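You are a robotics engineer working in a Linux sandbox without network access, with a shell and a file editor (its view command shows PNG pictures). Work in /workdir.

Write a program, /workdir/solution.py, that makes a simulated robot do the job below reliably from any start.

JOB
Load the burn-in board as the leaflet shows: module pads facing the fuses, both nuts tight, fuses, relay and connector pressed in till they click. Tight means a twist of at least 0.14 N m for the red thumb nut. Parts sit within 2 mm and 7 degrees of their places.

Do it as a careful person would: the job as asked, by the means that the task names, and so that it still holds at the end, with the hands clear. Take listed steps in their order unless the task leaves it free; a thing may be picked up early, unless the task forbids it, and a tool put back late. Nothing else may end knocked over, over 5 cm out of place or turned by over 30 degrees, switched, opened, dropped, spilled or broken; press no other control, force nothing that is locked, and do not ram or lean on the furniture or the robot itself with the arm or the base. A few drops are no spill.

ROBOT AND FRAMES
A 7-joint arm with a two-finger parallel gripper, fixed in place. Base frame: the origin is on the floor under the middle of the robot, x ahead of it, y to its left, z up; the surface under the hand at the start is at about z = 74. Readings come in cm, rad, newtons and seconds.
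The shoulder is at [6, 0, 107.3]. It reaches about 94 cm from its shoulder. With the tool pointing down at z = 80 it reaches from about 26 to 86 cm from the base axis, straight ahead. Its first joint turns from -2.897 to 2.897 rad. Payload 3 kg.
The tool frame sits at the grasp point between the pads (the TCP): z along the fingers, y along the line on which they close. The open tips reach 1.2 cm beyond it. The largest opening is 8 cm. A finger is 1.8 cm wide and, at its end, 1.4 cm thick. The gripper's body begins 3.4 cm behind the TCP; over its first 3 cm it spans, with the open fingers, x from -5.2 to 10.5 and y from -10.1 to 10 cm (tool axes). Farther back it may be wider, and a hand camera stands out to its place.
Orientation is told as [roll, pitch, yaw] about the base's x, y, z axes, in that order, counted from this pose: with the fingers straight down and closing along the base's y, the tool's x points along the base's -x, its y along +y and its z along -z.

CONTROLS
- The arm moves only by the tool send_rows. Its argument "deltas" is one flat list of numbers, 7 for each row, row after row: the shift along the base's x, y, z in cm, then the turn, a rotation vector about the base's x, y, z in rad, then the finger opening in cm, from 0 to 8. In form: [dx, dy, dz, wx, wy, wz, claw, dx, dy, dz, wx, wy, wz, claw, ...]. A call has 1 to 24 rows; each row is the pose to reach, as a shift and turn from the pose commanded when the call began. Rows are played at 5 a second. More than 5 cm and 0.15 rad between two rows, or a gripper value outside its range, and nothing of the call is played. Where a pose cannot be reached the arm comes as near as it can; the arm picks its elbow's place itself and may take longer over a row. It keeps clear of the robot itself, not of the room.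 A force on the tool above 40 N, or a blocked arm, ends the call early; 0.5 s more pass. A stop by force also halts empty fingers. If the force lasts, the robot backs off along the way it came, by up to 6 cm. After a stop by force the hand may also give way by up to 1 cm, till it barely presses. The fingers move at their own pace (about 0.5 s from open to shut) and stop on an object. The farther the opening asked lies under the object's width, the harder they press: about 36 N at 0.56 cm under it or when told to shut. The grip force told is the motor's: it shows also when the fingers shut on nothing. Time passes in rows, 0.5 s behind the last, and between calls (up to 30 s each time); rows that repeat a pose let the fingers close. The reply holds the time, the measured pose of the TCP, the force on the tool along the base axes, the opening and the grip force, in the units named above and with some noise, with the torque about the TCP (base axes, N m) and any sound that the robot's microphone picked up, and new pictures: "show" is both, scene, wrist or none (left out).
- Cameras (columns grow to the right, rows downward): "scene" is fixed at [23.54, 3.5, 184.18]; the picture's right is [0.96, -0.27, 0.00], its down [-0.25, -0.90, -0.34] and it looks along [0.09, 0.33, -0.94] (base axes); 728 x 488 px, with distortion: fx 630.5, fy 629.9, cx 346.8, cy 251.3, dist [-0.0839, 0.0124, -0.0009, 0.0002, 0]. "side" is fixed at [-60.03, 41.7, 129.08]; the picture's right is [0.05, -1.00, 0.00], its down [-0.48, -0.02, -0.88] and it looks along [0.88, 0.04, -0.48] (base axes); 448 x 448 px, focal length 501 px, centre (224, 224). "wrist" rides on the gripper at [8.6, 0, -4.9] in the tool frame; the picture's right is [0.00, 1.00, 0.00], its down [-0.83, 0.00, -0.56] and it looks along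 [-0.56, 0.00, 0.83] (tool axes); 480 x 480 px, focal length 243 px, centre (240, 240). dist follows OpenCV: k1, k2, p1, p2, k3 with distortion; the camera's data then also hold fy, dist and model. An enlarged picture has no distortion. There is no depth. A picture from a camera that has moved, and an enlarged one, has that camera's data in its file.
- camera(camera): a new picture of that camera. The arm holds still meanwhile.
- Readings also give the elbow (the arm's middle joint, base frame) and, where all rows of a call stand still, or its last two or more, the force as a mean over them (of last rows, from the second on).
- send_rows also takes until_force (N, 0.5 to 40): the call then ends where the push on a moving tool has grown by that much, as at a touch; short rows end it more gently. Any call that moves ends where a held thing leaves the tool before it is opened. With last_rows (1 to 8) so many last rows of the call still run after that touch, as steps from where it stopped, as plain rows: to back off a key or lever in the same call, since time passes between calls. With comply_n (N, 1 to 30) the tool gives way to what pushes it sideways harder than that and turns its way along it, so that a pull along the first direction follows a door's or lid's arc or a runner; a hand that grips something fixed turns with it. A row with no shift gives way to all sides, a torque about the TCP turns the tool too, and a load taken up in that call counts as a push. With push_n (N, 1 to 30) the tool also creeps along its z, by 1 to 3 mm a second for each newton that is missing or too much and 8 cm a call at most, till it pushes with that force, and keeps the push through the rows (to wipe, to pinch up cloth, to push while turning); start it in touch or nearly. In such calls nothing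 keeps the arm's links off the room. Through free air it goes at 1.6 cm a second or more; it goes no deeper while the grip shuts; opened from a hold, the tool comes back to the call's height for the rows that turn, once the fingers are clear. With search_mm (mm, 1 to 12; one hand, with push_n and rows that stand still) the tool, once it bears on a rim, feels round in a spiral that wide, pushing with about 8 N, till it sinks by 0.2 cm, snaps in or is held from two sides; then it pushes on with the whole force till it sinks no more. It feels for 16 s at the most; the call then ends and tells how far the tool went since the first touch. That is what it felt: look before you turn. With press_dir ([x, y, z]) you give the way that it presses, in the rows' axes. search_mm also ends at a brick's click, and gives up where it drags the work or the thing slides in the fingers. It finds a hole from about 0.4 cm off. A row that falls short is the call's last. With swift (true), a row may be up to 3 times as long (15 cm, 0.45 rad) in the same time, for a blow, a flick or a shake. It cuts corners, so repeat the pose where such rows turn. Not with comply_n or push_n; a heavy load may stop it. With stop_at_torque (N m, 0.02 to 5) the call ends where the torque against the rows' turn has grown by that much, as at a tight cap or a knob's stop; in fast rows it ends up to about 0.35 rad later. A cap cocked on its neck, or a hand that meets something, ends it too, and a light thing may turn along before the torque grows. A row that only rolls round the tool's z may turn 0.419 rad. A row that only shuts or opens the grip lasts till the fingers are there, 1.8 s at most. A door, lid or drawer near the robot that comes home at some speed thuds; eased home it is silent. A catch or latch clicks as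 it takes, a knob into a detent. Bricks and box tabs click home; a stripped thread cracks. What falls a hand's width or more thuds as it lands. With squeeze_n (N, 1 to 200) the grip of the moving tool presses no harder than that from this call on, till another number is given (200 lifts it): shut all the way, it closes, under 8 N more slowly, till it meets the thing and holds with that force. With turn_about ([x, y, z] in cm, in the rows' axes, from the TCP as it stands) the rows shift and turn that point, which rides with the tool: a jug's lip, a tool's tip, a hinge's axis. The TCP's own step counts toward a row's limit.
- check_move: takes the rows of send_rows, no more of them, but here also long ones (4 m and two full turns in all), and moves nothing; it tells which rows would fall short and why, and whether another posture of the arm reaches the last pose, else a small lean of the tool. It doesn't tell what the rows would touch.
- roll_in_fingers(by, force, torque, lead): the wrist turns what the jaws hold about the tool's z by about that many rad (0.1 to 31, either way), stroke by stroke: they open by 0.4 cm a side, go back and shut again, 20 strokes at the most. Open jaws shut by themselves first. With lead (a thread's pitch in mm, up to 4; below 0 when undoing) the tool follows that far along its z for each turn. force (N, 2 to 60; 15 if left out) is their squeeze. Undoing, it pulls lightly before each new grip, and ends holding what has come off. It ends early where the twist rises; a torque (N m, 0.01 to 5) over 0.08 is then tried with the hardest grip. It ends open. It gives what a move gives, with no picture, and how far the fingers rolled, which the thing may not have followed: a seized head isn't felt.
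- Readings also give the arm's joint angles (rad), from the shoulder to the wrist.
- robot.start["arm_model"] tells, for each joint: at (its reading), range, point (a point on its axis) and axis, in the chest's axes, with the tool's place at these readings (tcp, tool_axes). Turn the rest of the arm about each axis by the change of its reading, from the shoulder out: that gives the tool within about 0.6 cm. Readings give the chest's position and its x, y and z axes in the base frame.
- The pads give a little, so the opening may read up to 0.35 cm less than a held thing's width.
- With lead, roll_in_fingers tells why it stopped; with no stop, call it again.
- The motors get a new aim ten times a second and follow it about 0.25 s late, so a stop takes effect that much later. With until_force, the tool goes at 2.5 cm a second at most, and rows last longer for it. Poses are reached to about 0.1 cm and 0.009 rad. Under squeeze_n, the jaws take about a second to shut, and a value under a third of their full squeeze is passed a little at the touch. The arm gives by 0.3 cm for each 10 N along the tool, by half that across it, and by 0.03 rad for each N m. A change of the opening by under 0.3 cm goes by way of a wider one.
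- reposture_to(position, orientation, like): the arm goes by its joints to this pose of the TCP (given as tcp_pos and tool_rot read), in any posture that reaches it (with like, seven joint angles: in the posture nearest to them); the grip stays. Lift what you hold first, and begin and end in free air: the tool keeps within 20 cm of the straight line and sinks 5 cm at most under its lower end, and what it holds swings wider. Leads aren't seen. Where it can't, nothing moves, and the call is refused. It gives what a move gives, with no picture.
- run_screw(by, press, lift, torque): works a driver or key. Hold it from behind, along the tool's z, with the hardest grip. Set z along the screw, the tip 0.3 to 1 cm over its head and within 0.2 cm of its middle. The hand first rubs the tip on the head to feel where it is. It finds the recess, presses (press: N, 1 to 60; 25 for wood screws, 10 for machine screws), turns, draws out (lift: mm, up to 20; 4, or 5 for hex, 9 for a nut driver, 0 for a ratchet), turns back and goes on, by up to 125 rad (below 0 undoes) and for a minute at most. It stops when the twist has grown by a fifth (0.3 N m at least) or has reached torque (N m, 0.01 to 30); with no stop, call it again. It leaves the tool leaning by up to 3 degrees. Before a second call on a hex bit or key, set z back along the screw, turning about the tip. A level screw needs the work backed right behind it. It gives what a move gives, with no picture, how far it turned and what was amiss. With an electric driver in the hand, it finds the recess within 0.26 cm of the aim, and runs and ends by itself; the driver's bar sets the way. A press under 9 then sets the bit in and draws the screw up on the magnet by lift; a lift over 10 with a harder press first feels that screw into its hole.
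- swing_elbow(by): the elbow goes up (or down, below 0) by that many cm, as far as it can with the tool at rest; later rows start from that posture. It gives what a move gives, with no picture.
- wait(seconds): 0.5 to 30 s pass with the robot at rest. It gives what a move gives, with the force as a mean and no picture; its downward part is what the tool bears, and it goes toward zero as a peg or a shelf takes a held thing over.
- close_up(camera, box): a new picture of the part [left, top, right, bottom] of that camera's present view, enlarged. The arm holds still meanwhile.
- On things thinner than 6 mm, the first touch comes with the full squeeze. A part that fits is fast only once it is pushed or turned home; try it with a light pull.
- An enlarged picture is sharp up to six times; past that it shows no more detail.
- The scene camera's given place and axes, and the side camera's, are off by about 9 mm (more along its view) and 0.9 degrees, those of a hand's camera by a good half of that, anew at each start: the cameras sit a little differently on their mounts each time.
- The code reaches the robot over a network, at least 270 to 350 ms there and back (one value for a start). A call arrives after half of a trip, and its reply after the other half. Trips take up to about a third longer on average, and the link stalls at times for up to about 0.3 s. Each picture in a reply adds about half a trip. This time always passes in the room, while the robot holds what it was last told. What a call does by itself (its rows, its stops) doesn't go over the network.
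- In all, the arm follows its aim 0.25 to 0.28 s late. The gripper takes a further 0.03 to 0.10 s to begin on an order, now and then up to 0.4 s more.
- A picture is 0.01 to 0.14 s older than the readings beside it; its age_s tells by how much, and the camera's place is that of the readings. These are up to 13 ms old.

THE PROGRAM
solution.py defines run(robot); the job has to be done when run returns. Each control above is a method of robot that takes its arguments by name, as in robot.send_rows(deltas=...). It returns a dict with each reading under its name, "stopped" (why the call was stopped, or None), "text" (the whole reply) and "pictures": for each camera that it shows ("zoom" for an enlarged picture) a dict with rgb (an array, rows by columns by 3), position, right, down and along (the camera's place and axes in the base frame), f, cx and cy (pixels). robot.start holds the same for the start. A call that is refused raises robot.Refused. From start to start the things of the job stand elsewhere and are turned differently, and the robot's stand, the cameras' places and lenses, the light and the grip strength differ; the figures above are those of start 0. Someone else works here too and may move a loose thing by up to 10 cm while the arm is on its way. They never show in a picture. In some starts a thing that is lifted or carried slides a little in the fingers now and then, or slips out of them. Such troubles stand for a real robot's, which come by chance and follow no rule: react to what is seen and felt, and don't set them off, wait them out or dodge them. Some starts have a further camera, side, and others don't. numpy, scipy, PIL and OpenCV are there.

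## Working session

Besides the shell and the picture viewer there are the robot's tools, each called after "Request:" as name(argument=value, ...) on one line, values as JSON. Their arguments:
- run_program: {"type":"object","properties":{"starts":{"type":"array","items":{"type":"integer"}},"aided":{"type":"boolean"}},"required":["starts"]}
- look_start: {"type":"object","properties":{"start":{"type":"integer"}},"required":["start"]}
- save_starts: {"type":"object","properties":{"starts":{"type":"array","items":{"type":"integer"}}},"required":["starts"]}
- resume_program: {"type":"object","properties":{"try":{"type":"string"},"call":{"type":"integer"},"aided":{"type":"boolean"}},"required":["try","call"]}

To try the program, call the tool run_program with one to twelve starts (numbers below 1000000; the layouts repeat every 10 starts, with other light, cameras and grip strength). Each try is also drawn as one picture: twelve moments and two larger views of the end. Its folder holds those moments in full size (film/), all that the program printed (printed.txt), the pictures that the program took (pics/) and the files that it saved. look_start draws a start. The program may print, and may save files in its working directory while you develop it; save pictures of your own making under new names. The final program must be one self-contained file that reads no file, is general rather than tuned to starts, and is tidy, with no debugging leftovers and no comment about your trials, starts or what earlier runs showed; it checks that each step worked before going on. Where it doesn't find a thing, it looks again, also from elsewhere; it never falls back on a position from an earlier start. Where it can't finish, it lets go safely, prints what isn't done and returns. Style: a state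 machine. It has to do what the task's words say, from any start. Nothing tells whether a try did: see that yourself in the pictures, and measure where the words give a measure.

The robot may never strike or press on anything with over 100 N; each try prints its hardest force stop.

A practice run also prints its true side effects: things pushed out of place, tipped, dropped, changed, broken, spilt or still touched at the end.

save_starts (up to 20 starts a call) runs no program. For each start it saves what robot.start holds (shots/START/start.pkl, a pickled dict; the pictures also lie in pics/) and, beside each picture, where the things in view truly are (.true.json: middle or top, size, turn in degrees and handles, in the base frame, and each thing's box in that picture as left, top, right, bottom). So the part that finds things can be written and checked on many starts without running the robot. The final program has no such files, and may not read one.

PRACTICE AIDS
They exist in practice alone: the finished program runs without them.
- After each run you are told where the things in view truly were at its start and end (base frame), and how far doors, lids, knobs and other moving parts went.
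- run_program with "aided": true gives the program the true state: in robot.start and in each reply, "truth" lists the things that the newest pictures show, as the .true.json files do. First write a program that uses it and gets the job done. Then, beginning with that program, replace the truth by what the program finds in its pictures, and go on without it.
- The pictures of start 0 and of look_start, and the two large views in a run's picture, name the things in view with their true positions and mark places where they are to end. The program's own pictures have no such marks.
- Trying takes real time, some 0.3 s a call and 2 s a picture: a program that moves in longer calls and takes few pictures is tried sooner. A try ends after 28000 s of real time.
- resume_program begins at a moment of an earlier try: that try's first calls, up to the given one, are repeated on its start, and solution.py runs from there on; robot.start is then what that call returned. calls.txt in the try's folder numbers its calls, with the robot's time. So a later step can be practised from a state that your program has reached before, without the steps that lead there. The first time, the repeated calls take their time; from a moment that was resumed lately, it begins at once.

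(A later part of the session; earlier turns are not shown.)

```bash
cd /workdir; cat src/10_geometry.py src/20_models.py
```

```text
"""Load the burn-in board: modules, hoods, plate, nuts, fuses, relay and connector.

Lengths are in cm, angles in rad, forces in N.  The hand camera is calibrated on the board and
the fingers; every part is then found by fitting a small solid model to close-ups, checked in the
hand, set in by feel and checked in its place.  The job runs as a state machine (class Job).
"""
from collections import namedtuple
from functools import lru_cache

import cv2
import numpy as np
from scipy.optimize import least_squares
from scipy.spatial.transform import Rotation

# ------------------------------------------------------------------------------------ geometry

EX, EY, EZ = np.eye(3)
DEG = np.pi / 180


def turn(vector):
    """The rotation matrix of a rotation vector."""
    return cv2.Rodrigues(np.asarray(vector, float))[0]


def turn_vector(rot):
    return Rotation.from_matrix(rot).as_rotvec()


def unit(vector):
    return vector / np.maximum(np.linalg.norm(vector, axis=-1, keepdims=True), 1e-9)


def angle_between(a, b):
    return float(np.arccos(np.clip(unit(a) @ unit(b), -1, 1)))


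def align(a, b):
    """The smallest rotation that takes direction a to direction b."""
    return turn(unit(np.cross(a, b)) * angle_between(a, b))


def heading(vector):
    return float(np.arctan2(vector[1], vector[0]))


def tilt(rot):
    """How far a frame's z leans from straight up."""
    return angle_between(rot[:, 2], EZ)


def ramp(value, zero, one):
    return np.clip((value - zero) / (one - zero), 0, 1)


class Pose:
    """A rigid transform; `pose @ x` takes another pose, a point or rows of points."""

    def __init__(self, pos=(0, 0, 0), rot=None):
        self.pos = np.array(pos, float)
        self.rot = np.eye(3) if rot is None else np.array(rot, float)

    def __matmul__(self, other):
        if isinstance(other, Pose):
            return Pose(self.pos + self.rot @ other.pos, self.rot @ other.rot)
        return np.asarray(other, float) @ self.rot.T + self.pos

    @property
    def inv(self):
        return Pose(-self.pos @ self.rot, self.rot.T)

    def shifted(self, shift):
        return Pose(self.pos + shift, self.rot)

    def raised(self, height):
        return self.shifted(EZ * height)

    def nudged(self, step):
        """Shifted by step[:3] and turned about its own origin by step[3:], in the outer axes."""
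        return Pose(self.pos + step[:3], turn(step[3:6]) @ self.rot)

    def swung(self, rot, point):
        """Turned by rot about a point."""
        return Pose(point + rot @ (self.pos - point), rot @ self.rot)

    def step_to(self, other):
        return np.r_[other.pos - self.pos, turn_vector(other.rot @ self.rot.T)]


def flat_pose(x, y, z, yaw=0.0):
    return Pose((x, y, z), turn(EZ * yaw))


Piece = namedtuple("Piece", "colour x y half_x half_y low high round")


def box(colour, x, y, size_x, size_y, low, high):
    return Piece(colour, x, y, size_x / 2, size_y / 2, low, high, False)


def rod(colour, x, y, diameter, low, high):
    return Piece(colour, x, y, diameter / 2, diameter / 2, low, high, True)


class Shape:
    """A rigid thing made of upright boxes and rods, each of one colour."""

    SIDES = 32

    def __init__(self, *pieces):
        self.pieces = pieces
        self.colours = sorted({piece.colour for piece in pieces} - {""})
        self.corners, self.planes, edges, faces = [], [], [], []
        for piece in pieces:
            ring = self._ring(piece)
            low = np.c_[ring, np.full(len(ring), piece.low)]
            high = np.c_[ring, np.full(len(ring), piece.high)]
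            next_low, next_high = np.roll(low, -1, 0), np.roll(high, -1, 0)
            side = unit(np.cross(next_low - low, EZ))
            up = np.tile(EZ, (len(ring), 1))
            edges += [np.stack(ends, 1) for ends in ((low, next_low), (high, next_high), (low, high))]
            faces += [np.stack(pair, 1) for pair in ((side, -up), (side, up), (side, np.roll(side, 1, 0)))]
            self.corners.append(np.r_[low, high])
            self.planes.append((np.r_[side, [EZ, -EZ]], np.r_[(side * low).sum(1), piece.high, -piece.low]))
        self.edges, self.faces = np.concatenate(edges), np.concatenate(faces)
        self.points = np.concatenate(self.corners)
        self.splits = np.cumsum([len(corners) for corners in self.corners])[:-1]
        self.middle = (self.points.min(0) + self.points.max(0)) / 2
        self.radius = np.linalg.norm(self.points - self.middle, axis=1).max()
        self.centres = np.array([corners.mean(0) for corners in self.corners])
        self.radii = np.array([np.linalg.norm(corners[0] - corners.mean(0)) for corners in self.corners])

    def _ring(self, piece):
        if piece.round:
            around = np.arange(self.SIDES) * 2 * np.pi / self.SIDES
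            ring = np.c_[np.cos(around), np.sin(around)]
        else:
            ring = np.array([(1, -1), (1, 1), (-1, 1), (-1, -1)])
        return ring * (piece.half_x, piece.half_y) + (piece.x, piece.y)

    def contour(self, eye, spacing):
        """Evenly spaced (edge, fraction) samples of the pieces' outlines as seen from eye."""
        facing = np.einsum("efk,ek->ef", self.faces, eye - self.edges[:, 0]) > 0
        edges = np.flatnonzero(facing[:, 0] != facing[:, 1])
        lengths = np.linalg.norm(self.edges[edges, 1] - self.edges[edges, 0], axis=1)
        ends = np.cumsum(lengths)
        along = np.arange(spacing / 2, ends[-1], spacing)
        which = np.searchsorted(ends, along)
        return edges[which], 1 - (ends[which] - along) / lengths[which]

    def on_edges(self, edges, fractions):
        start, end = self.edges[edges, 0], self.edges[edges, 1]
        return start + (end - start) * fractions[:, None]

    def entry(self, index, origins, rays):
        """How far along each ray a piece begins; infinite where the ray misses it."""
        normals, offsets = self.planes[index]
        slope = rays @ normals.T
        slope[np.abs(slope) < 1e-9] = 1e-9
        crossing = (offsets - origins @ normals.T) / slope
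        enter = np.where(slope < 0, crossing, 0).max(-1)
        return np.where(enter < np.where(slope > 0, crossing, np.inf).min(-1), enter, np.inf)

    def cast(self, eye, rays):
        """For each ray the distance to the first piece that it meets, and that piece's colour."""
        nearest = np.full(len(rays), np.inf)
        colours = np.full(len(rays), "", object)
        offsets = self.centres - eye
        passing = (offsets ** 2).sum(1) - np.maximum(rays @ offsets.T, 0).max(0, initial=0) ** 2
        for index in np.flatnonzero(passing < self.radii ** 2):
            enter = self.entry(index, eye, rays)
            first = enter < nearest
            nearest[first], colours[first] = enter[first], self.pieces[index].colour
        return nearest, colours

    def surface(self, spacing):
        """Points all over the pieces' surfaces."""
        found = []
        for piece, centre in zip(self.pieces, self.centres):
            half = np.array([piece.half_x, piece.half_y, (piece.high - piece.low) / 2])
            steps = [np.linspace(-1, 1, int(np.ceil(2 * size / spacing)) + 1) for size in half]
            grid = np.stack(np.meshgrid(*steps), -1).reshape(-1, 3)
            grid = grid[np.abs(grid).max(1) == 1]
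            if piece.round:
                grid[:, :2] = unit(grid[:, :2]) * np.abs(grid[:, :2]).max(1, keepdims=True)
            found.append(centre + grid * half)
        return np.concatenate(found)

    def distance(self, points):
        """How far the points, in the shape's own frame, lie outside it (below 0 inside)."""
        nearest = np.full(len(points), np.inf)
        for piece in self.pieces:
            dx, dy = np.abs(points[:, 0] - piece.x), np.abs(points[:, 1] - piece.y)
            dz = np.maximum(piece.low - points[:, 2], points[:, 2] - piece.high)
            if piece.round:
                gaps = np.c_[np.hypot(dx, dy) - piece.half_x, dz]
            else:
                gaps = np.c_[dx - piece.half_x, dy - piece.half_y, dz]
            outside = np.linalg.norm(np.maximum(gaps, 0), axis=1)
            nearest = np.minimum(nearest, outside + np.minimum(gaps.max(1), 0))
        return nearest


# -------------------------------------------------------------------------------------- models
# The board's frame lies in the middle of its top: x to the right, y away from the fuses.
# A part's frame lies in the middle of its foot, turned as the leaflet shows it on the board.

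TABLE_GUESS = 74.0
BOARD_HEIGHT = 1.42
SOCKETS = [(x, y) for y in (5.4, 0.2) for x in (-6.6, -0.4, 5.8)]
STUDS = [(-10.8, 2.8), (10.8, 2.8)]
FUSE_HOLDERS = {"purple": -9.8, "orange": -5.8, "red": -1.8}
RELAY_HOLDER, LOOP_HOLDER, HOLDER_ROW = 3.6, 9.2, -5.6
STUD_TOP = 5.48
LENS = 0.35  # how far a module's lens sits off its middle
TIP, PAD = 1.2, 1.8  # from the TCP to the finger tips, and the side of a finger's square pad

BOARD = Shape(
    box("", 0, 0, 26.8, 17.2, -BOARD_HEIGHT, -0.25),
    box("green", 0, 0, 26.18, 16.57, -0.25, 0),
    *[box("cream", x, y, 4.1, 2.92, 0, 0.69) for x, y in SOCKETS],
    *[box("black", x, HOLDER_ROW, 2.2, 0.88, 0, 0.87) for x in FUSE_HOLDERS.values()],
    box("black", RELAY_HOLDER, HOLDER_ROW, 2.65, 2.06, 0, 0.8),
    box("green", LOOP_HOLDER, HOLDER_ROW, 3.0, 1.28, 0, 0.9),
    *[rod("", x, y, 1.1, 0, 0.5) for x, y in STUDS],
    *[rod("", x, y, 0.6, 0.5, STUD_TOP) for x, y in STUDS])


def frame(colour, x, y, size_x, size_y, wall, low, high):
    """Four walls round a rectangle of the given outer size."""
    return [*(box(colour, x + side * (size_x - wall) / 2, y, wall, size_y, low, high) for side in (-1, 1)),
            *(box(colour, x, y + side * (size_y - wall) / 2, size_x, wall, low, high) for side in (-1, 1))]


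def tray(size_x, *fittings):
    return Shape(box("", 0, 0, size_x, 26, 0, 0.5), *frame("", 0, 0, size_x, 26, 0.4, 0.5, 1.0),
                 box("yellow", 0, -11.9, 6.2, 1.0, 0.5, 0.51), *fittings)


LEFT_TRAY = tray(
    19.6,
    *[wall for x in (-5.8, 0, 5.8) for y in (4.0, 9.2) for wall in frame("black", x, y, 4, 2.8, 0.18, 0.5, 0.78)],
    *[rod("black", x, y, 0.96, 0.5, 1.0) for x in (-5.8, 0, 5.8) for y in (-2.2, -7.6)])
RIGHT_TRAY = tray(
    26.2,
    *[box("black", x, -2.2, 2.14, 0.82, 0.5, 1.33) for x in (-9.2, -4.2, 0.8)],
    box("black", 7.2, -2.2, 2.5, 1.9, 0.5, 1.37), box("black", 7.2, -8, 3.1, 1.4, 0.5, 1.38),
    *[rod("black", x, -8, 0.48, 0.5, 1.0) for x in (-8, -1.6)],
    *[box("black", x, 7.7, 0.78, 6.55, 0.5, 1.4) for x in (-7, 7)])
LEAFLET = Shape(box("cream", 0, 15, 42, 30, -0.3, 0))
LEAFLET_FOOT = Shape(box("cream", 0, 1.5, 42, 3, -0.3, 0))

# What stands round the board, the piece of it to look for, and about where to begin looking.
FIXTURES = [(LEFT_TRAY, LEFT_TRAY, Pose((-25.5, -1.5, -BOARD_HEIGHT))),
            (RIGHT_TRAY, RIGHT_TRAY, Pose((29, -1.5, -BOARD_HEIGHT))),
            (LEAFLET, LEAFLET_FOOT, Pose((2, 17, 0.55 - BOARD_HEIGHT), turn(EX * 60.3 * DEG)))]


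class Hold:
    """A block of a part that the pads can bear on, closing along one of its axes, at some cost.

    With a `yaw` it is a strip down the side of an upright cylinder.
    """

    def __init__(self, axis, centre, size, cost=0.0, yaw=None):
        self.round = yaw is not None
        axes = turn(EZ * (yaw or 0.0)).T
        self.axis, self.across, self.centre, self.width, self.cost = axes[axis], axes[axis - 1], centre, size[axis], cost
        steps = [[0] if index == axis else np.linspace(-0.46, 0.46, 12) for index in range(3)]
        self.face = centre + np.stack(np.meshgrid(*steps), -1).reshape(-1, 3) * size @ axes
        self.area = np.prod(size) / self.width

    def cover(self, tool):
        """The share of its face that lies between the pads, for a tool pose in the part's frame."""
        local = tool.inv @ self.face
        return np.mean((np.abs(local[:, 0]) < PAD / 2) & (np.abs(local[:, 2] - TIP + PAD / 2) < PAD / 2))


class Kind:
    """A kind of part: how it looks, how it can lie and how it can be held.

    `cues` are the colours that give it away, `downs` its directions that can point down when it
    rests (the usual one first), `symmetry` how often in a turn it looks the same, `max_lean` the
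    most that the hand may lean when it sets the part in, `contrast` how well it usually stands out,
    `clearance` the room to leave under the finger tips, `sway` how far it may lean when it is let go.
    """

    def __init__(self, name, count, shape, cues, downs, holds, symmetry,
                 max_lean=20, contrast=0.8, clearance=0.2, sway=20):
        self.name, self.count, self.shape, self.cues, self.holds = name, count, shape, cues, holds
        self.max_lean, self.contrast, self.clearance, self.sway = max_lean * DEG, contrast, clearance, sway * DEG
        self.round = symmetry > 2
        self.spins = [Pose(rot=turn(EZ * 2 * np.pi * step / symmetry)) for step in range(symmetry)]
        flip = Pose(2 * shape.middle, turn(EX * np.pi))
        self.symmetries = self.spins + [spin @ flip for spin in self.spins if self.round]
        self.points = shape.surface(0.5)
        self.rests = [align(np.array(down, float), -EZ) if down[2] < 1 else flip.rot for down in downs]

    def resting(self, rot, point):
        """The pose, turned as rot, that rests on a point with its middle over it."""
        middle = rot @ self.shape.middle
        return Pose(point - np.r_[middle[:2], (self.shape.points @ rot[2]).min()], rot)

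    def swayed(self, pose, rot):
        """A resting pose tipped over by a rotation, so that it still touches the same surface."""
        return self.resting(rot @ pose.rot, np.r_[(pose @ self.shape.middle)[:2], (pose @ self.shape.points)[:, 2].min()])

    def yaws(self, rest, step):
        """The yaws that make a difference to the part in a rest."""
        upright = abs(rest[2, 2]) > 0.99
        span = 2 * np.pi / len(self.spins) if upright else np.pi if self.round else 2 * np.pi
        return [0.0] if upright and self.round else np.arange(0, span - 0.01, step)

    def squared(self, pose, along):
        """A round part's pose spun so that its x is level, and `along` if the part stands on end."""
        if not self.round:
            return pose
        axis = pose.rot[:, 2] * np.copysign(1, pose.rot[2, 2])
        level = unit(np.cross(EZ, axis) if axis[2] < 0.98 else along - axis * (axis @ along))
        rot = np.c_[level, np.cross(axis, level), axis]
        return Pose(pose @ self.shape.middle - rot @ self.shape.middle, rot)

    def difference(self, a, b):
        """How far two poses lie apart, in cm and rad, for all that can be seen of the part."""
        shift = np.linalg.norm(a @ self.shape.middle - b @ self.shape.middle)
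        if self.round:
            return shift, float(np.arccos(min(abs(a.rot[:, 2] @ b.rot[:, 2]), 1)))
        return shift, min(np.linalg.norm((a @ same).step_to(b)[3:]) for same in self.symmetries)


def block(low, high, size_x, size_y, cost_x=0.0, cost_y=0.0):
    """The holds across a block; a cost of None leaves one out."""
    centre, size = EZ * (low + high) / 2, np.array([size_x, size_y, high - low])
    return [Hold(axis, centre, size, cost) for axis, cost in enumerate((cost_x, cost_y)) if cost is not None]


def barrel(low, high, diameter, x=0.0, cost=0.0):
    """The holds across a cylinder."""
    centre, size = np.array([x, 0, (low + high) / 2]), np.array([diameter, 0.5, high - low])
    return [Hold(0, centre, size, cost, yaw) for yaw in np.arange(0, 180, 30) * DEG]


ANY_FACE = [-EZ, EY, EX, EZ]


def fuse(colour):
    shape = Shape(box("metal", 0, 0, 1.43, 0.2, 0, 0.64), box(colour, 0, 0, 1.89, 0.46, 0.64, 1.88))
    lengthwise = Hold(2, EZ * 0.94, np.array([1.43, 0.4, 1.88]), 2.0)
    return Kind(f"{colour} fuse", 1, shape, [colour], [EY, EX, EZ], [*block(0.64, 1.88, 1.89, 0.46), lengthwise], 2,
                contrast=0.6, clearance=0.02, sway=35)


MODULE = Kind("module", 6, Shape(
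    box("dark green", 0, 0, 3.39, 2.17, 0, 0.29), box("white", 0, 0, 3.26, 2.03, 0.29, 1.15),
    box("dark green", -1.055, -0.49, 0.97, 0.83, 1.15, 1.19), box("black", 1.43, 0.29, 0.35, 0.78, 1.15, 1.29),
    rod("black", LENS, 0, 1.6, 1.15, 1.43), rod("metal", LENS, 0, 1.6, 1.43, 1.65),
    rod("black", LENS, 0, 1.48, 1.65, 1.71), rod("black", LENS, 0, 1.0, 1.71, 2.61)),
    ["black", "dark green"], [-EZ, (0, 1, 0.08), (0, -1, 0.08), (1, 0, 0.08), (-1, 0, 0.08), (-0.7, 0, 0.7), (0.88, 0, 0.48)],
    block(0.29, 1.15, 3.26, 2.03, cost_x=0.6), 1, max_lean=30, contrast=0.35, clearance=0.15)
HOOD = Kind("hood", 6, Shape(rod("black", 0, 0, 1.5, 0, 1.78)),
            ["black"], [-EZ, EY], barrel(0, 1.78, 1.5), 12)
PLATE = Kind("plate", 1, Shape(
    box("blue", 0, 0, 24, 7.8, 0, 0.5), box("black", 0, 0, 8.9, 1.28, 0.5, 2.15),
    *[rod("black", x, y, 0.76, 0.49, 0.501) for x in (-6.2, 0, 6.2) for y in (-2.6, 2.6)],
    *[rod("black", x, 0, 0.68, 0.49, 0.501) for x in (-10.8, 10.8)]),
    ["blue"], [-EZ], block(1.5, 2.15, 8.9, 1.28, cost_x=None), 2, contrast=0.6)
NUT = Kind("nut", 2, Shape(rod("red", 0, 0, 2.2, 0.08, 1.32), rod("red", 0, 0, 2.02, 0, 1.4)),
           ["red"], [-EZ, EY], barrel(0, 1.4, 2.2), 12, max_lean=2)
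FUSES = {colour: fuse(colour) for colour in FUSE_HOLDERS}
RELAY = Kind("relay", 1, Shape(box("black", 0, 0, 1.55, 1.05, 0, 0.73), box("yellow", 0, 0, 2.54, 1.92, 0.73, 3.19)),
             ["yellow"], ANY_FACE, block(0.73, 3.19, 2.54, 1.92), 2, sway=6)
CONNECTOR = Kind("connector", 1, Shape(box("green", 0, 0, 2.36, 0.63, 0, 0.85),
                                       box("green", 0, 0, 2.95, 1.36, 0.85, 2.59)),
                 ["green"], ANY_FACE, block(0.85, 2.59, 2.95, 1.36), 2, sway=3)
KINDS = [PLATE, MODULE, HOOD, NUT, *FUSES.values(), RELAY, CONNECTOR]


# A place on the board: the part's pose there, how far above that it meets the mouth, from which
# height on it has surely gone in, and whether it has to be pressed home.
Slot = namedtuple("Slot", "name kind pose depth entered clicks", defaults=[False])
STEPS = [
    *[Slot(f"module {number}", MODULE, Pose((x, y, 0.28)), 0.41, 0.2) for number, (x, y) in enumerate(SOCKETS, 1)],
    *[Slot(f"hood {number}", HOOD, Pose((x + LENS, y, 1.99)), 0.9, 0.3) for number, (x, y) in enumerate(SOCKETS, 1)],
    Slot("plate", PLATE, Pose((0, 2.8, 3.77)), STUD_TOP - 3.77, 0.4),
    *[Slot(f"nut {number}", NUT, Pose((x, y, 4.27)), STUD_TOP - 4.27, 1.1) for number, (x, y) in enumerate(STUDS, 1)],
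    *[Slot(f"{colour} fuse", FUSES[colour], Pose((x, HOLDER_ROW, 0.23)), 0.64, 0.45, True)
      for colour, x in FUSE_HOLDERS.items()],
    Slot("relay", RELAY, Pose((RELAY_HOLDER, HOLDER_ROW, 0.07)), 0.73, 0.5, True),
    Slot("connector", CONNECTOR, Pose((LOOP_HOLDER, HOLDER_ROW, 0.05)), 0.85, 0.6, True)]


# A fuse that lies flat is pinched by its top end and swung upright round the plate's front edge.
# Its pivot, the tool's pose in its frame, and the pivot's way as (y, z) from the lower rim of that edge.
PIVOT = np.array([0, 0, 1.44])
PINCH = Pose((0, 0.99, 1.9), np.c_[EZ, -EX, -EY])
PLATE_EDGE = np.array([-3.15, -1.1, 3.77])
SWING = [(-2.2, 1.0), (-2.2, -0.4), (-1.05, -0.4), (-1.0, 0.3), (-0.75, 1.1), (-0.1, 1.55), (-1.0, 1.6)]


def fingers(width):
    """The two fingers, in the tool's frame, at a given opening."""
    return Shape(*[piece for side in (-1, 1) for piece in (
        box("", 0, side * (width / 2 + 0.7), PAD, 1.4, TIP - PAD, TIP),
        box("", 0, side * (width / 2 + 1.4), 2.0, 1.2, -1.6, -0.6),
        box("", 0, side * (width / 2 + 2.0), 2.2, 1.5, -3.4, -1.6))])
```

```bash
cd /workdir; cat src/50_job.py | head -420
```

```text
# ----------------------------------------------------------------------------------------- job

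# Stations for the hand camera: its place in the board's frame, and the hand's yaw, pitch and roll.
OVERVIEW = ((0, -13, 43), 0, 0.2, 0)
CALIBRATION = [((0, 0, 30), 0, 0.55, 0), ((-14, -3, 24), -1.4, 0, 0), ((-16, -14, 28), 0, 0, 0),
               ((0, -10, 26), 0, 0, -0.5), ((0, -9, 17), 0, 0, 0), ((0, -10, 26), 0, 0, 0.5),
               ((16, -14, 28), 0, 0, 0), ((14, -3, 24), 1.4, 0, 0)]
# Where a part is to lie in the tool's frame for the first and for the second of its close-ups.
CLOSE_UPS = [[(7, 0, 11), (4, 7, 11), (4, -7, 11)], [(0, 0, 6), (0, 0, 10)]]
NUT_TORQUE, NUT_LEAD = 0.22, 1.0
PRESS_FORCES = (22, 32)
LIGHT_PINCH = 3
TRIES_A_STEP = 10


class Setback(Exception):
    """Something has not worked; the job goes on by freeing the hand and looking again."""


class Job:
    """The state machine: each state is a method that acts and returns the next state."""

    def __init__(self, robot):
        self.arm = Arm(robot)
        self.world = self.planner = None
        self.done = {}  # the parts that are set in, by the slot's name
        self.slot = self.part = self.move = self.seat = None
        self.held = None  # the pose, in the tool's frame, of the part in the hand
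        self.taken_at = None  # the tool's pose when it closed on that part
        self.onward = None  # the state that follows the pick
        self.tries = self.surveys = 0

    def run(self, state):
        while state:
            try:
                state = state()
            except (Setback, self.arm.robot.Refused) as setback:
                print(f"{self.slot.name if self.slot else 'setting up'}: {setback}")
                self.tries += 1
                state = self.recover if self.tries < 2 * TRIES_A_STEP else self.finish

    # ---- getting about

    def replan(self, but=None):
        self.planner = Planner(self.arm.kinematics, self.world.terrain(but))

    @property
    def holding(self):
        return self.held is not None and self.arm.width > self.move.hold.width - 0.6

    def check(self, stopped):
        """Make sure that a move has run to its end, with the part still in the hand."""
        if self.held is not None and not self.holding:
            raise Setback("the part has slipped out of the fingers")
        if stopped:
            raise Setback(stopped)

    def travel(self, goal):
        """Take the tool through free air to a pose."""
        arm, joints = self.arm, self.planner.joints(goal)
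        if joints is None:
            raise Setback("out of reach")
        cargo = () if self.held is None else self.held @ self.part.kind.points
        start, end = arm.waypoint(arm.aim, arm.joints), arm.waypoint(goal, joints)
        self.check(arm.through(self.planner.route(start, end, cargo)))
        if np.abs(arm.pose.step_to(goal) * (1, 1, 1, 15, 15, 15)).max() > 1.2:
            raise Setback("the arm fell short")

    def view_from(self, point, poses):
        pose = self.planner.vantage(point, poses)
        if pose is None:
            raise Setback("no place to look from")
        if self.held is None:
            self.arm.opening = 8.0
        self.travel(pose)

    def go_to_station(self, eye, yaw, pitch, roll, subject=(0, 0, 0)):
        board = self.world.board
        rot = tool_rotation(heading(board.rot[:, 1]) + yaw) @ turn((roll, pitch, 0))
        self.view_from(board @ subject, [Pose(board @ eye - rot @ CAMERA.pos, rot)])

    # ---- states: finding things

    def find_board(self):
        """Find the board roughly, in the scene picture or else by looking round from the hand."""
        score, board = spot_board(View(self.arm.robot.camera(camera="scene")["pictures"]["scene"]))
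        guesses = [board] if score > 0.2 else []
        guesses += [flat_pose(6 + 50 * np.cos(azimuth), 50 * np.sin(azimuth), TABLE_GUESS + 8, azimuth - np.pi / 2)
                    for azimuth in (0, 0.8, -0.8, 1.6, -1.6)]
        for guess in guesses:
            self.world = World(guess)
            self.replan()
            self.go_to_station(*OVERVIEW)
            view = self.arm.look()
            score, board = spot_board(view)
            if score > 0.3:
                self.world = World(board)
                self.arm.gain = self.arm.gain * white_balance(view, board)
                return self.calibrate
        raise Setback("the board is not in sight")

    def calibrate(self):
        """Work out how the hand camera sits, from views of the board."""
        self.replan()
        views = []
        for station in CALIBRATION:
            self.go_to_station(*station)
            views.append(self.arm.look(self.world.board.pos, 16))
        result = calibrate(views, self.world.board)
        if result is None:
            raise Setback("the camera could not be calibrated")
        self.arm.mount, self.world = result[0], World(result[1])
        return self.survey

    def survey(self):
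        """Look over the whole table, each time from other places, and find all that is loose."""
        world, arm, round_ = self.world, self.arm, self.surveys
        self.surveys += 1
        self.replan()
        self.go_to_station(*OVERVIEW)
        views = [arm.look()]
        if not world.find_board(views[0]):
            raise Setback("the board is not where it was")
        if self.done:
            views.append(arm.look(world.board.pos, 15))
        for x in (-28, 28):
            aside = (0, 9, -9)[round_ % 3]
            self.go_to_station((x + aside, -7, 45 - abs(aside)), aside * 0.04, 0.25, 0, (x, 0, 0))
            views.append(arm.look())
            views += [arm.look(world.board @ (x + dx, y, -1), 18) for dx in (-14, 14) for y in (-12, 13)]
        if not world.find_fixtures(views):
            raise Setback("a tray or the leaflet is not in sight")
        world.parts = [part for part in world.parts if part.installed]
        world.find_parts(views)
        world.find_clutter(views)
        return self.choose

    def look_nearby(self):
        """Look for a part round the place where it was last seen."""
        place = self.world.ground.floor(self.part.middle)
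        if self.part in self.world.parts:
            self.world.parts.remove(self.part)
        self.replan()
        rot = tool_rotation(self.arm.kinematics.azimuth(place))
        self.view_from(place, [Pose(place - rot @ (0, 0, 28), rot)])
        self.world.find_parts([self.arm.look(), self.arm.look(place, 14)])
        return self.survey if self.world.missing(self.part.kind) else self.choose

    # ---- states: one part after the other

    def targets(self):
        """The poses that the part may have in its slot."""
        seat = self.world.board @ self.slot.pose
        if self.slot.kind is HOOD:
            module = self.done[self.slot.name.replace("hood", "module")]
            seat = Pose(np.r_[(module.pose @ (LENS, 0, 2))[:2], seat.pos[2]], seat.rot)
        return [(seat @ same, 0) for same in self.slot.kind.symmetries]

    def plan(self, part, staging):
        """The best move for a part into the slot, or else, if allowed, to a better place."""
        self.replan(but=part)
        kind, facing = part.kind, self.arm.aim.rot[:, 0]
        move, self.onward = self.planner.plan(kind, part.pose, self.targets(), facing, kind.max_lean), self.carry
        if not move and kind in FUSES.values():
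            move, self.onward = self.planner.pinching(kind, part.pose, self.targets()), self.swing_upright
        if not move and staging:
            move, self.onward = self.planner.staging(kind, part.pose, facing), self.lay_down
        return move

    def choose(self):
        """Take the leaflet's next step, and the part that is easiest to get for it."""
        slot = next((slot for slot in STEPS if slot.name not in self.done), None)
        self.part = None
        if slot is not self.slot:
            self.slot, self.tries = slot, 0
        if slot is None or self.tries >= TRIES_A_STEP:
            return self.finish
        choices = []
        for part in self.world.loose(slot.kind):
            move = self.plan(part, staging=False)
            choices.append(((move.cost if move else 10) + 3 * part.troubles, len(choices), part, move))
            if choices[-1][0] < 0.5:
                break
        if not choices:
            self.tries += 1
            return self.survey
        self.part, self.move = min(choices)[2:]
        return self.inspect

    def inspect(self):
        """Place the part exactly from two close-ups, and plan its move."""
        part, arm = self.part, self.arm
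        yaw = lean_and_yaw((part.pose @ self.move.grasp).rot)[1] if self.move else arm.kinematics.azimuth(part.middle)
        rot, radius = tool_rotation(yaw), part.kind.shape.radius
        self.replan()
        views = []
        for offsets in CLOSE_UPS:
            self.view_from(part.middle, [Pose(part.middle - rot @ (offset + EZ * (radius - 1.5)), rot) for offset in offsets])
            views.append(arm.look(part.middle, radius + 2))
        if not self.world.locate(part, views):
            self.world.refuted.append(part)
            raise Setback("the part is not where it was seen")
        self.move = self.plan(part, staging=True)
        if not self.move:
            raise Setback("no room to take the part")
        self.seat = self.world.board.inv @ self.move.target
        return self.pick

    def pick(self):
        """Come down round the part, close on it and lift it."""
        arm, part, hold = self.arm, self.part, self.move.hold
        goal = part.pose @ self.move.grasp
        above = goal.raised((part.pose @ part.kind.points)[:, 2].max() + 0.8
                            - (goal @ finger_points(hold.width))[:, 2].min())
        self.replan()
        arm.opening = hold.width + PLAY
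        self.travel(above.raised(1.5))
        self.check(arm.line(above, 1.0))
        arm.settle(above, 0.08)
        arm.shift(goal.pos[2] + 0.3 - arm.pose.pos[2], 0.5, until_force=4)
        if not arm.reading["stopped"]:
            arm.shift(goal.pos[2] - arm.pose.pos[2] - 0.05, 0.2, until_force=3)
        if arm.pose.pos[2] - goal.pos[2] > 0.25:
            raise Setback("the fingers came down on something")
        arm.grip(0)
        if not -0.45 < arm.width - hold.width < 0.2:
            raise Setback(f"the fingers closed to {arm.width:.2f} cm, not on the part")
        self.taken_at = arm.pose
        held = arm.pose.inv @ part.pose
        held = held.swung(align(held.rot @ hold.axis, EY * np.sign(held.rot[1] @ hold.axis)), held @ hold.centre)
        self.held = held.shifted(-EY * (held @ hold.centre)[1])
        self.replan(but=part)
        self.check(arm.shift(2.0, 0.7))
        return self.onward

    def lay_down(self):
        """Lay the part down at a better place."""
        self.travel((self.move.target @ self.held.inv).raised(3))
        self.look_in_hand()
        self.set_down(self.move.target @ self.held.inv)
        self.tries += 0.5
        return self.choose

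    def look_in_hand(self):
        """See how the part sits in the fingers; gives the picture."""
        arm, part = self.arm, self.part
        view = arm.look(arm.pose @ self.held @ part.kind.shape.middle, max(part.kind.shape.radius + 1, 5.5))
        part.pose = view.tool @ self.held
        if not self.world.locate_in_hand(part, view):
            raise Setback("the part does not sit well in the fingers")
        self.held = view.tool.inv @ part.pose
        return view

    def set_down(self, goal):
        """Lower the held part till it touches, about at a pose of the tool, and let it go."""
        arm = self.arm
        if not arm.line(arm.aim.nudged(arm.pose.step_to(goal.raised(0.5))), 0.5, until_force=3):
            arm.settle(goal.raised(0.5), 0.15)
            arm.shift(-1.5, 0.15, until_force=2)
        self.let_go()

    def let_go(self):
        arm = self.arm
        self.part.pose, self.held = arm.pose @ self.held, None
        arm.grip(self.move.hold.width + PLAY)
        self.check(arm.play([arm.aim.raised(height) for height in (0.4, 0.9, 1.5, 3, 5.5)]))

    def swing_upright(self):
        """Hook the fuse's blade under the plate's edge, and draw it round that till it points down."""
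        arm, world, part = self.arm, self.world, self.part
        blade = np.sign(self.held.rot[0, 2])
        rot = world.board.rot @ np.c_[-blade * EY, -blade * EX, -EZ]

        def station(y, z):
            return Pose(world.board @ (PLATE_EDGE + (0, y, z)) - rot @ (self.held @ PIVOT), rot)

        self.travel(station(*SWING[0]).raised(1.5))
        if not world.track_board(self.look_in_hand()):
            raise Setback("the board is not where it was")
        arm.play([arm.aim.nudged(arm.pose.step_to(station(*SWING[0])))], squeeze_n=LIGHT_PINCH)
        for y, z in SWING[1:]:
            self.check(arm.line(station(y, z), 0.3, until_force=8))
            if y == -0.1: arm.look(arm.pose @ self.held @ PIVOT, 3)
        arm.play([arm.aim] * 2, squeeze_n=200)
        self.held = self.held.swung(align(self.held.rot[:, 2], -EZ), self.held @ PIVOT)
        return self.carry

    def carry(self):
        """Bring the part over its slot, and see how it sits in the hand and where the board is."""
        self.travel(self.seated.raised(self.slot.depth + 3))
        self.check(self.arm.shift(-1.5, 0.8))
        return self.insert if self.world.track_board(self.look_in_hand()) else self.follow_board

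    def follow_board(self):
        """Find the board again, with the part still in the hand."""
        self.tries += 1
        self.go_to_station(*OVERVIEW)
        if self.tries > TRIES_A_STEP or not self.world.find_board(self.arm.look()):
            raise Setback("the board is not in sight")
        self.replan(but=self.part)
        return self.carry

    @property
    def seated(self):
        """The tool's pose with the held part in its slot."""
        return self.world.board @ self.seat @ self.held.inv

    def insert(self):
        """Lower the part into its slot, feeling for the mouth if it does not go straight in."""
        arm, slot, seated = self.arm, self.slot, self.seated
        mouth = seated.raised(slot.depth + 0.3)
        self.check(arm.line(arm.aim.nudged(arm.pose.step_to(mouth)), 0.5, until_force=5))
        arm.settle(mouth, 0.04)
        arm.heard = ""
        arm.shift(seated.pos[2] - 0.2 - arm.pose.pos[2], 0.2, until_force=5)
        self.check(None)
        if arm.pose.pos[2] - seated.pos[2] > slot.entered:
            arm.play([arm.aim] * 4, push_n=8, search_mm=4, press_dir=[0, 0, -1])
        if arm.pose.pos[2] - seated.pos[2] > slot.entered:
            raise Setback("the part does not go in")
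        if slot.kind is NUT:
            return self.tighten
        if slot.clicks:
            return self.press
        self.let_go()
        return self.verify

    def tighten(self):
        """Run the nut down its stud till it is tight."""
        for _ in range(5):
            reading = self.arm.call("roll_in_fingers", by=31, lead=NUT_LEAD, torque=NUT_TORQUE)
            print(reading["text"])
            if reading["stopped"]:
                break
        self.let_go()
        return self.verify

    def press(self):
        """Press the part home till it clicks."""
        arm = self.arm
        for force in PRESS_FORCES:
            arm.shift(-1.6, 0.2, until_force=force)
            print(arm.reading["text"])
            if "click" in arm.heard:
                break
        arm.shift(0.5, 0.1, until_force=2)
        self.let_go()
        return self.verify

    def verify(self):
        """See that the part sits in its slot."""
        world, part = self.world, self.part
        view = self.arm.look(part.middle, max(part.kind.shape.radius + 1, 5.5))
        world.track_board(view)
        seat = world.board @ self.seat
        part.pose, share = fit([view], part.kind.shape, seat, SLIDING, others=world.things(but=part))
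        part.snap = f"{(seat.step_to(part.pose)[:3] @ world.board.rot).round(2)}"
        part.share = share
        if share < 0.35 or part.kind.difference(seat, part.pose)[0] > 0.25:
            raise Setback("the part does not sit in its place")
        world.install(part)
        self.done[self.slot.name] = part
        return self.choose

    # ---- states: clearing up

    def recover(self):
        """Draw the hand up, put back what it still holds, and look again."""
        arm = self.arm
        if self.holding and not arm.shift(2.5, 0.3, until_force=6):
            return self.put_back
        if self.held is not None:
            self.part.pose, self.held = arm.pose @ self.held, None
        if arm.opening < arm.width + 0.1 and arm.width > 0.2:
            arm.grip(arm.width + PLAY)
        arm.shift(4, 0.8, until_force=10)
        if self.slot is None:
            return self.survey if self.surveys else self.find_board
        if self.part is None:
            return self.survey
        self.part.troubles += 1
        return self.look_nearby

    def put_back(self):
        """Put the part back where it was taken from."""
        self.travel(self.taken_at.raised(3))
        self.set_down(self.taken_at)
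        self.part.troubles += 1
        return self.look_nearby

    def finish(self):
        """Draw the hand away and tell what is not done."""
        self.arm.shift(5)
        for slot in STEPS:
            if slot.name not in self.done:
                print(f"not done: {slot.name}")


def run(robot):
    job = Job(robot)
    job.run(job.find_board)
```

```bash
cd /workdir; cat src/30_vision.py
```

```text
# -------------------------------------------------------------------------------------- vision

# Hue, its half width (both in degrees) and the least saturation of each paint.
PAINTS = {"red": (2, 15, 0.4), "orange": (27, 12, 0.4), "yellow": (50, 13, 0.42), "green": (132, 32, 0.26),
          "blue": (219, 18, 0.38), "purple": (278, 28, 0.26)}
ALIKE = {"dark green": ("green", "black"), "black": ("dark green",), "white": ("metal", "cream"), "metal": ("white",)}


class Colours:
    """Tells how well pixels match a named colour, from 0 to 1."""

    def __init__(self, rgb):
        red, green, blue = np.moveaxis(np.asarray(rgb, np.float32), -1, 0)
        self.value = np.maximum(np.maximum(red, green), blue)
        self.warmth = red - (green + blue) / 2
        self.chroma, self.hue = cv2.cartToPolar(self.warmth, (green - blue) * np.float32(0.866), angleInDegrees=True)
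        self.saturation = self.chroma / (self.value + 10)

    def like(self, colour):
        if colour in PAINTS:
            hue, width, least = PAINTS[colour]
            off = np.abs(np.abs(self.hue - (hue + 180) % 360) - 180)
            return ramp(off, width + 3, width - 3) * ramp(self.saturation, least - 0.07, least + 0.07)
        if colour == "black":
            return ramp(self.value, 125, 70) * ramp(self.chroma, 30, 18)
        if colour == "dark green":
            return np.maximum(self.like("green"), ramp(self.value, 85, 55) * ramp(self.chroma, 30, 18))
        if colour in ("white", "metal"):
            return ramp(self.value, 70, 200) * ramp(self.saturation, 0.3, 0.2) * ramp(self.warmth, -14, -2)
        if colour == "cream":
            return ramp(self.value, 70, 130) * ramp(self.warmth, -5, 12)
        return np.zeros(self.value.shape, np.float32)


class View:
    """A picture and the camera that took it; `mount` corrects the place that was told."""

    def __init__(self, picture, mount=None, gain=1.0):
        axes = np.array([picture["right"], picture["down"], picture["along"]]).T
        self.told = Pose(picture["position"], Rotation.from_matrix(axes).as_matrix())
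        self.pose = self.told @ (mount or Pose())
        self.focal = np.array([picture["f"], picture.get("fy", picture["f"])])
        self.centre = np.array([picture["cx"], picture["cy"]]) - 0.5
        self.bend = np.array(picture.get("dist", (0, 0)))[:2]
        self.rgb = (picture["rgb"] * gain).astype(np.float32)
        self.size = np.array(self.rgb.shape[1::-1])
        self.wide = self.focal[0] < 0.6 * self.size[0]
        self.tool, self.blockers = None, []

    def project(self, points, pose=None):
        local = (pose or self.pose).inv @ points
        flat = local[..., :2] / np.maximum(local[..., 2:], 1e-3)
        if self.bend.any():
            square = np.minimum((flat ** 2).sum(-1, keepdims=True), 1.0)
            flat = flat * (1 + self.bend[0] * square + self.bend[1] * square ** 2)
        return flat * self.focal + self.centre

    def rays(self, pixels):
        flat = (np.atleast_2d(pixels) - self.centre) / self.focal
        return unit(np.c_[flat, np.ones(len(flat))] @ self.pose.rot.T)

    def at_height(self, pixel, z):
        ray = self.rays(pixel)[0]
        return self.pose.pos + ray * (z - self.pose.pos[2]) / min(ray[2], -1e-3)

    def scale(self, point):
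        """Pixels per cm at a point."""
        return self.focal[0] / max((self.pose.inv @ point)[2], 1.0)

    def shows(self, pixels, margin=0):
        return ((pixels >= margin) & (pixels <= self.size - 1 - margin)).all(-1)

    def sample(self, pixels):
        return cv2.remap(self.rgb, pixels.astype(np.float32), None, cv2.INTER_LINEAR,
                         borderMode=cv2.BORDER_REPLICATE)

    def cast(self, things, pixels):
        """The distance and colour of what each pixel should show of the (shape, pose) things."""
        rays = self.rays(pixels)
        nearest, colours = np.full(len(rays), np.inf), np.full(len(rays), "", object)
        for shape, pose in things:
            distance, colour = shape.cast(pose.inv @ self.pose.pos, rays @ pose.rot)
            first = distance < nearest
            nearest[first], colours[first] = distance[first], colour[first]
        return nearest, colours


Outline = namedtuple("Outline", "edges fractions points normals offsets weights expected")


def find_outline(view, shape, pose, reach, others=()):
    """Pair points on the shape's visible outline with the colour edges within reach (cm) of them."""
    scale = view.scale(pose @ shape.middle)
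    spacing = max(4 / scale, shape.radius / 40)
    edges, fractions = shape.contour(pose.inv @ view.pose.pos, spacing)
    points = shape.on_edges(edges, fractions)
    pixels = view.project(pose @ points)
    seen = view.shows(pixels, 6)
    edges, fractions, points, pixels = edges[seen], fractions[seen], points[seen], pixels[seen]
    tangents = unit(view.project(pose @ shape.on_edges(edges, fractions + 0.01)) - pixels)
    normals = np.c_[-tangents[:, 1], tangents[:, 0]]

    distance = np.linalg.norm(pose @ points - view.pose.pos, axis=1)
    blockers = [*others, *view.blockers]
    things = [(shape, pose), *blockers]
    near_a, side_a = view.cast(things, pixels - 1.5 * normals)
    near_b, side_b = view.cast(things, pixels + 1.5 * normals)
    seen = (side_a != side_b) & (np.maximum(near_a, near_b) > distance - 0.15)
    for side in (-4, 0, 4):
        seen &= view.cast(blockers, pixels + side * normals)[0] > distance - 0.05
    edges, fractions, points, pixels, normals, side_a, side_b = (
        values[seen] for values in (edges, fractions, points, pixels, normals, side_a, side_b))
    if not seen.any():
        return Outline(edges, fractions, points, normals, np.zeros(0), np.zeros(0), 0)

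    span, depth = int(np.ceil(max(reach * scale, 2))), 3
    steps = np.arange(-span - depth, span + depth + 1)
    profile = view.sample(pixels[:, None] + steps[:, None] * normals[:, None])
    colours = Colours(profile)
    match = np.zeros(profile.shape[:2], np.float32)
    for colour in {*side_a, *side_b}:
        sign = (side_a == colour).astype(np.float32) - (side_b == colour)
        match += sign[:, None] * colours.like(colour)
    drop = cv2.filter2D(match, -1, np.float32([[1] * depth + [0] + [-1] * depth]) / depth)
    slope = np.linalg.norm(np.gradient(profile, axis=1), axis=2)
    shiny = (side_a == "metal") | (side_b == "metal")
    drop[shiny] = np.maximum(drop[shiny], np.minimum(slope[shiny] / 40, 0.5))
    merit = np.minimum(drop, 1) * np.minimum(slope / 25, 1) ** 0.5 * (1 - 0.3 * (steps / (span + depth)) ** 2)
    best = merit[:, depth:-depth].argmax(1) + depth
    rows = np.arange(len(best))
    window = best[:, None] + np.arange(-2, 3)
    mass = slope[rows[:, None], window] ** 2 + 1e-6
    shift = (mass * steps[window]).sum(1) / mass.sum(1)
    offsets = (pixels * normals).sum(1) + shift
    weights = ramp(merit[rows, best], 0.08, 0.4)
    return Outline(edges, fractions, points, normals, offsets, weights, len(points))


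def misfit(view, outline, pose, camera=None):
    """The signed distances, in cm at the thing, between a posed outline and its edges."""
    pixels = view.project(pose @ outline.points, camera)
    return ((pixels * outline.normals).sum(1) - outline.offsets) / view.scale(pose.pos)


def solve(residuals, count, weights, softness):
    """A few robust Gauss-Newton steps on `count` unknowns that start at zero."""
    x = np.zeros(count)
    for _ in range(3):
        now = residuals(x)
        slopes = np.array([residuals(x + step) - now for step in np.eye(count) * 1e-4]).T / 1e-4
        weighted = slopes.T * (weights / (1 + (now / softness) ** 2))
        x = x - np.linalg.solve(weighted @ slopes + 1e-2 * np.eye(count), weighted @ now)
    return x


FREE = np.eye(6)
LEVEL = FREE[[0, 1, 2, 5]]
SLIDING = FREE[[0, 1, 5]]
ROCKING = FREE[[0, 1, 3, 4, 5]]


def fit(views, shape, pose, freedom=FREE, reaches=(0.3, 0.2, 0.12, 0.07, 0.05), others=()):
    """Refine a pose along the given freedoms; also gives the share of the outline that agrees."""
    share = 0.0
    for reach in reaches:
        outlines = [find_outline(view, shape, pose, reach, others) for view in views]
        weights = np.concatenate([outline.weights for outline in outlines])
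        if weights.sum() < 8:
            return pose, 0.0

        def residuals(x, start=pose, outlines=outlines):
            moved = start.nudged(x @ freedom)
            return np.concatenate([misfit(view, line, moved) for view, line in zip(views, outlines)])

        x = solve(residuals, len(freedom), weights, reach / 3)
        slack = max(0.035, 1.2 / min(view.scale(pose.pos) for view in views))
        share = float(np.mean((np.abs(residuals(x)) < slack) & (weights > 0.2)))
        pose = pose.nudged(x @ freedom)
    return pose, share


class Plan:
    """A picture redrawn as seen from above on a level plane, `half` cm to each side of a point.

    The colours that the `known` things account for are left out of its maps.
    """

    def __init__(self, view, middle, half, density, known=()):
        self.eye, self.middle, self.density = view.pose.pos, np.asarray(middle, float), density
        self.radius = int(half * density)
        steps = np.arange(-self.radius, self.radius + 1) / density
        self.points = self.middle + np.stack([*np.meshgrid(steps, steps), np.zeros((len(steps),) * 2)], -1)
        pixels = view.project(self.points)
        self.seen = view.shows(pixels)
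        self.colours = Colours(view.sample(pixels))
        self.taken = [(None if shape is LEAFLET else piece.colour, hull) for shape, pose in known
                      if np.linalg.norm((pose @ shape.middle - self.middle)[:2]) < 1.5 * half + shape.radius + 4
                      for piece, hull in zip(shape.pieces, self.hulls(shape, pose, self.radius))]
        self.taken += [(None, hull) for thing in view.blockers for hull in self.hulls(*thing, self.radius)]

    def map(self, colour):
        taken = np.zeros(self.seen.shape, np.uint8)
        for own, hull in self.taken:
            if own in (None, colour, *ALIKE.get(colour, ())):
                cv2.fillConvexPoly(taken, hull, 1, shift=3)
        taken = cv2.dilate(taken, np.ones((2 * round(0.12 * self.density) + 1,) * 2, np.uint8))
        return self.colours.like(colour) * (self.seen & (taken == 0))

    def hulls(self, shape, pose, radius):
        """The outlines of a thing's pieces, in eighths of a cell, where the middle is at `radius`."""
        rays = pose @ shape.points - self.eye
        flat = self.eye + rays * (self.middle[2] - self.eye[2]) / np.minimum(rays[:, 2:], -1e-2)
        cells = np.round(((flat - self.middle)[:, :2] * self.density + radius) * 8).astype(np.int32)
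        return [cv2.convexHull(corners) for corners in np.split(cells, shape.splits)]

    def paint(self, shape, pose, radius):
        """The colour numbers (from 1) that a thing shows within `radius` cells of the middle."""
        labels = np.zeros((2 * radius + 1,) * 2, np.uint8)
        from_below = (pose.inv @ self.eye)[2] < shape.middle[2]
        hulls = list(zip(shape.pieces, self.hulls(shape, pose, radius)))
        for piece, hull in sorted(hulls, key=lambda item: item[0].low, reverse=bool(from_below)):
            cv2.fillConvexPoly(labels, hull, shape.colours.index(piece.colour) + 1 if piece.colour else 0, shift=3)
        return labels


def search(view, shape, guesses, slack, known=()):
    """Slide each guessed pose by up to `slack` cm till its colours match; (score, pose), best first."""
    middle = guesses[0] @ shape.middle
    density = float(np.clip(24 / shape.radius, 3, 14))
    slant = np.linalg.norm(middle - view.pose.pos) / (view.pose.pos[2] - middle[2])
    radius = int((shape.radius * np.clip(slant, 1, 2) * 1.1 + 0.4) * density)
    plan = Plan(view, middle, radius / density + slack, density, known)
    size, shifts = cv2.getOptimalDFTSize(2 * plan.radius + 1), 2 * (plan.radius - radius) + 1

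    def spectrum(image):
        return cv2.dft(cv2.copyMakeBorder(image.astype(np.float32), 0, size - len(image), 0, size - len(image), 0))

    maps = [spectrum(plan.map(colour)) for colour in shape.colours]
    margin = np.ones((2 * max(2, round(0.22 * density)) + 1,) * 2, np.uint8)
    found = []
    for guess in guesses:
        labels = plan.paint(shape, guess, radius)
        total, weights = np.zeros((size, size), np.float32), 1e-6
        for number, seen in enumerate(maps, 1):
            inside = (labels == number).astype(np.uint8)
            count = cv2.countNonZero(inside)
            if count >= 8:
                around = cv2.dilate(inside, margin) - inside
                template = (inside / count - around / max(cv2.countNonZero(around), 1)) * count ** 0.5
                total += cv2.mulSpectrums(seen, spectrum(template), 0, conjB=True)
                weights += count ** 0.5
        scores = cv2.idft(total, flags=cv2.DFT_REAL_OUTPUT | cv2.DFT_SCALE)[:shifts, :shifts] / weights
        _, score, _, cell = cv2.minMaxLoc(scores)
        found.append((score, guess.shifted(np.r_[(np.array(cell) + radius - plan.radius) / density, 0])))
    return sorted(found, key=lambda item: -item[0])


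Patch = namedtuple("Patch", "middle area size yaw")


def blobs(plan, colour):
    """The patches of a colour, largest first."""
    mask = (cv2.GaussianBlur(plan.map(colour), None, 0.15 * plan.density) > 0.4).astype(np.uint8)
    thin = 2 * round(0.2 * plan.density) + 1
    mask = cv2.morphologyEx(mask, cv2.MORPH_OPEN, cv2.getStructuringElement(cv2.MORPH_ELLIPSE, (thin, thin)))
    patches = []
    for contour in cv2.findContours(mask, cv2.RETR_EXTERNAL, cv2.CHAIN_APPROX_SIMPLE)[0]:
        middle, size, angle = cv2.minAreaRect(contour)
        patches.append(Patch(plan.middle + np.r_[(np.array(middle) - plan.radius) / plan.density, 0],
                             cv2.contourArea(contour) / plan.density ** 2, np.array(size) / plan.density, angle * DEG))
    return sorted(patches, key=lambda patch: -patch.area)


def spot_board(view):
    """The best (score, pose) for the board in a wide picture."""
    below = np.r_[np.clip(view.at_height(view.centre, TABLE_GUESS)[:2], -60, 60), TABLE_GUESS + BOARD_HEIGHT]
    best = (0.0, None)
    for patch in [patch for patch in blobs(Plan(view, below, 90, 3), "green") if 60 < patch.area < 700][:2]:
        guesses = [flat_pose(*patch.middle, yaw) for yaw in np.arange(0, 360, 5) * DEG]
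        best = max(best, search(view, BOARD, guesses, 6)[0], key=lambda item: item[0])
    return best


def calibrate(views, board):
    """The hand camera's mounting error and the board's pose, from several views of the board."""
    outlines, used = [], []
    for view in views:
        guesses = [board.nudged(np.r_[0, 0, 0, 0, 0, yaw]) for yaw in np.arange(-4, 5, 2) * DEG]
        pose, _ = fit([view], BOARD, search(view, BOARD, guesses, 2.5)[0][1], LEVEL, (0.6, 0.4, 0.25))
        pose, share = fit([view], BOARD, pose, FREE, (0.25, 0.15, 0.1))
        if share > 0.5:
            outlines.append(find_outline(view, BOARD, pose, 0.1))
            used.append(view)
    if len(used) < len(views) - 1:
        return None

    def residuals(x):
        pose = board.nudged(x[6:] @ LEVEL)
        misfits = [misfit(view, line, pose, view.told @ Pose().nudged(x[:6])) * line.weights
                   for view, line in zip(used, outlines)]
        return np.concatenate([*misfits, [0.5 * (pose.pos[2] - BOARD_HEIGHT - TABLE_GUESS)]])

    result = least_squares(residuals, np.zeros(10), loss="soft_l1", f_scale=0.03)
    if np.median(np.abs(result.fun)) > 0.04:
        return None
    return Pose().nudged(result.x[:6]), board.nudged(result.x[6:] @ LEVEL)
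```

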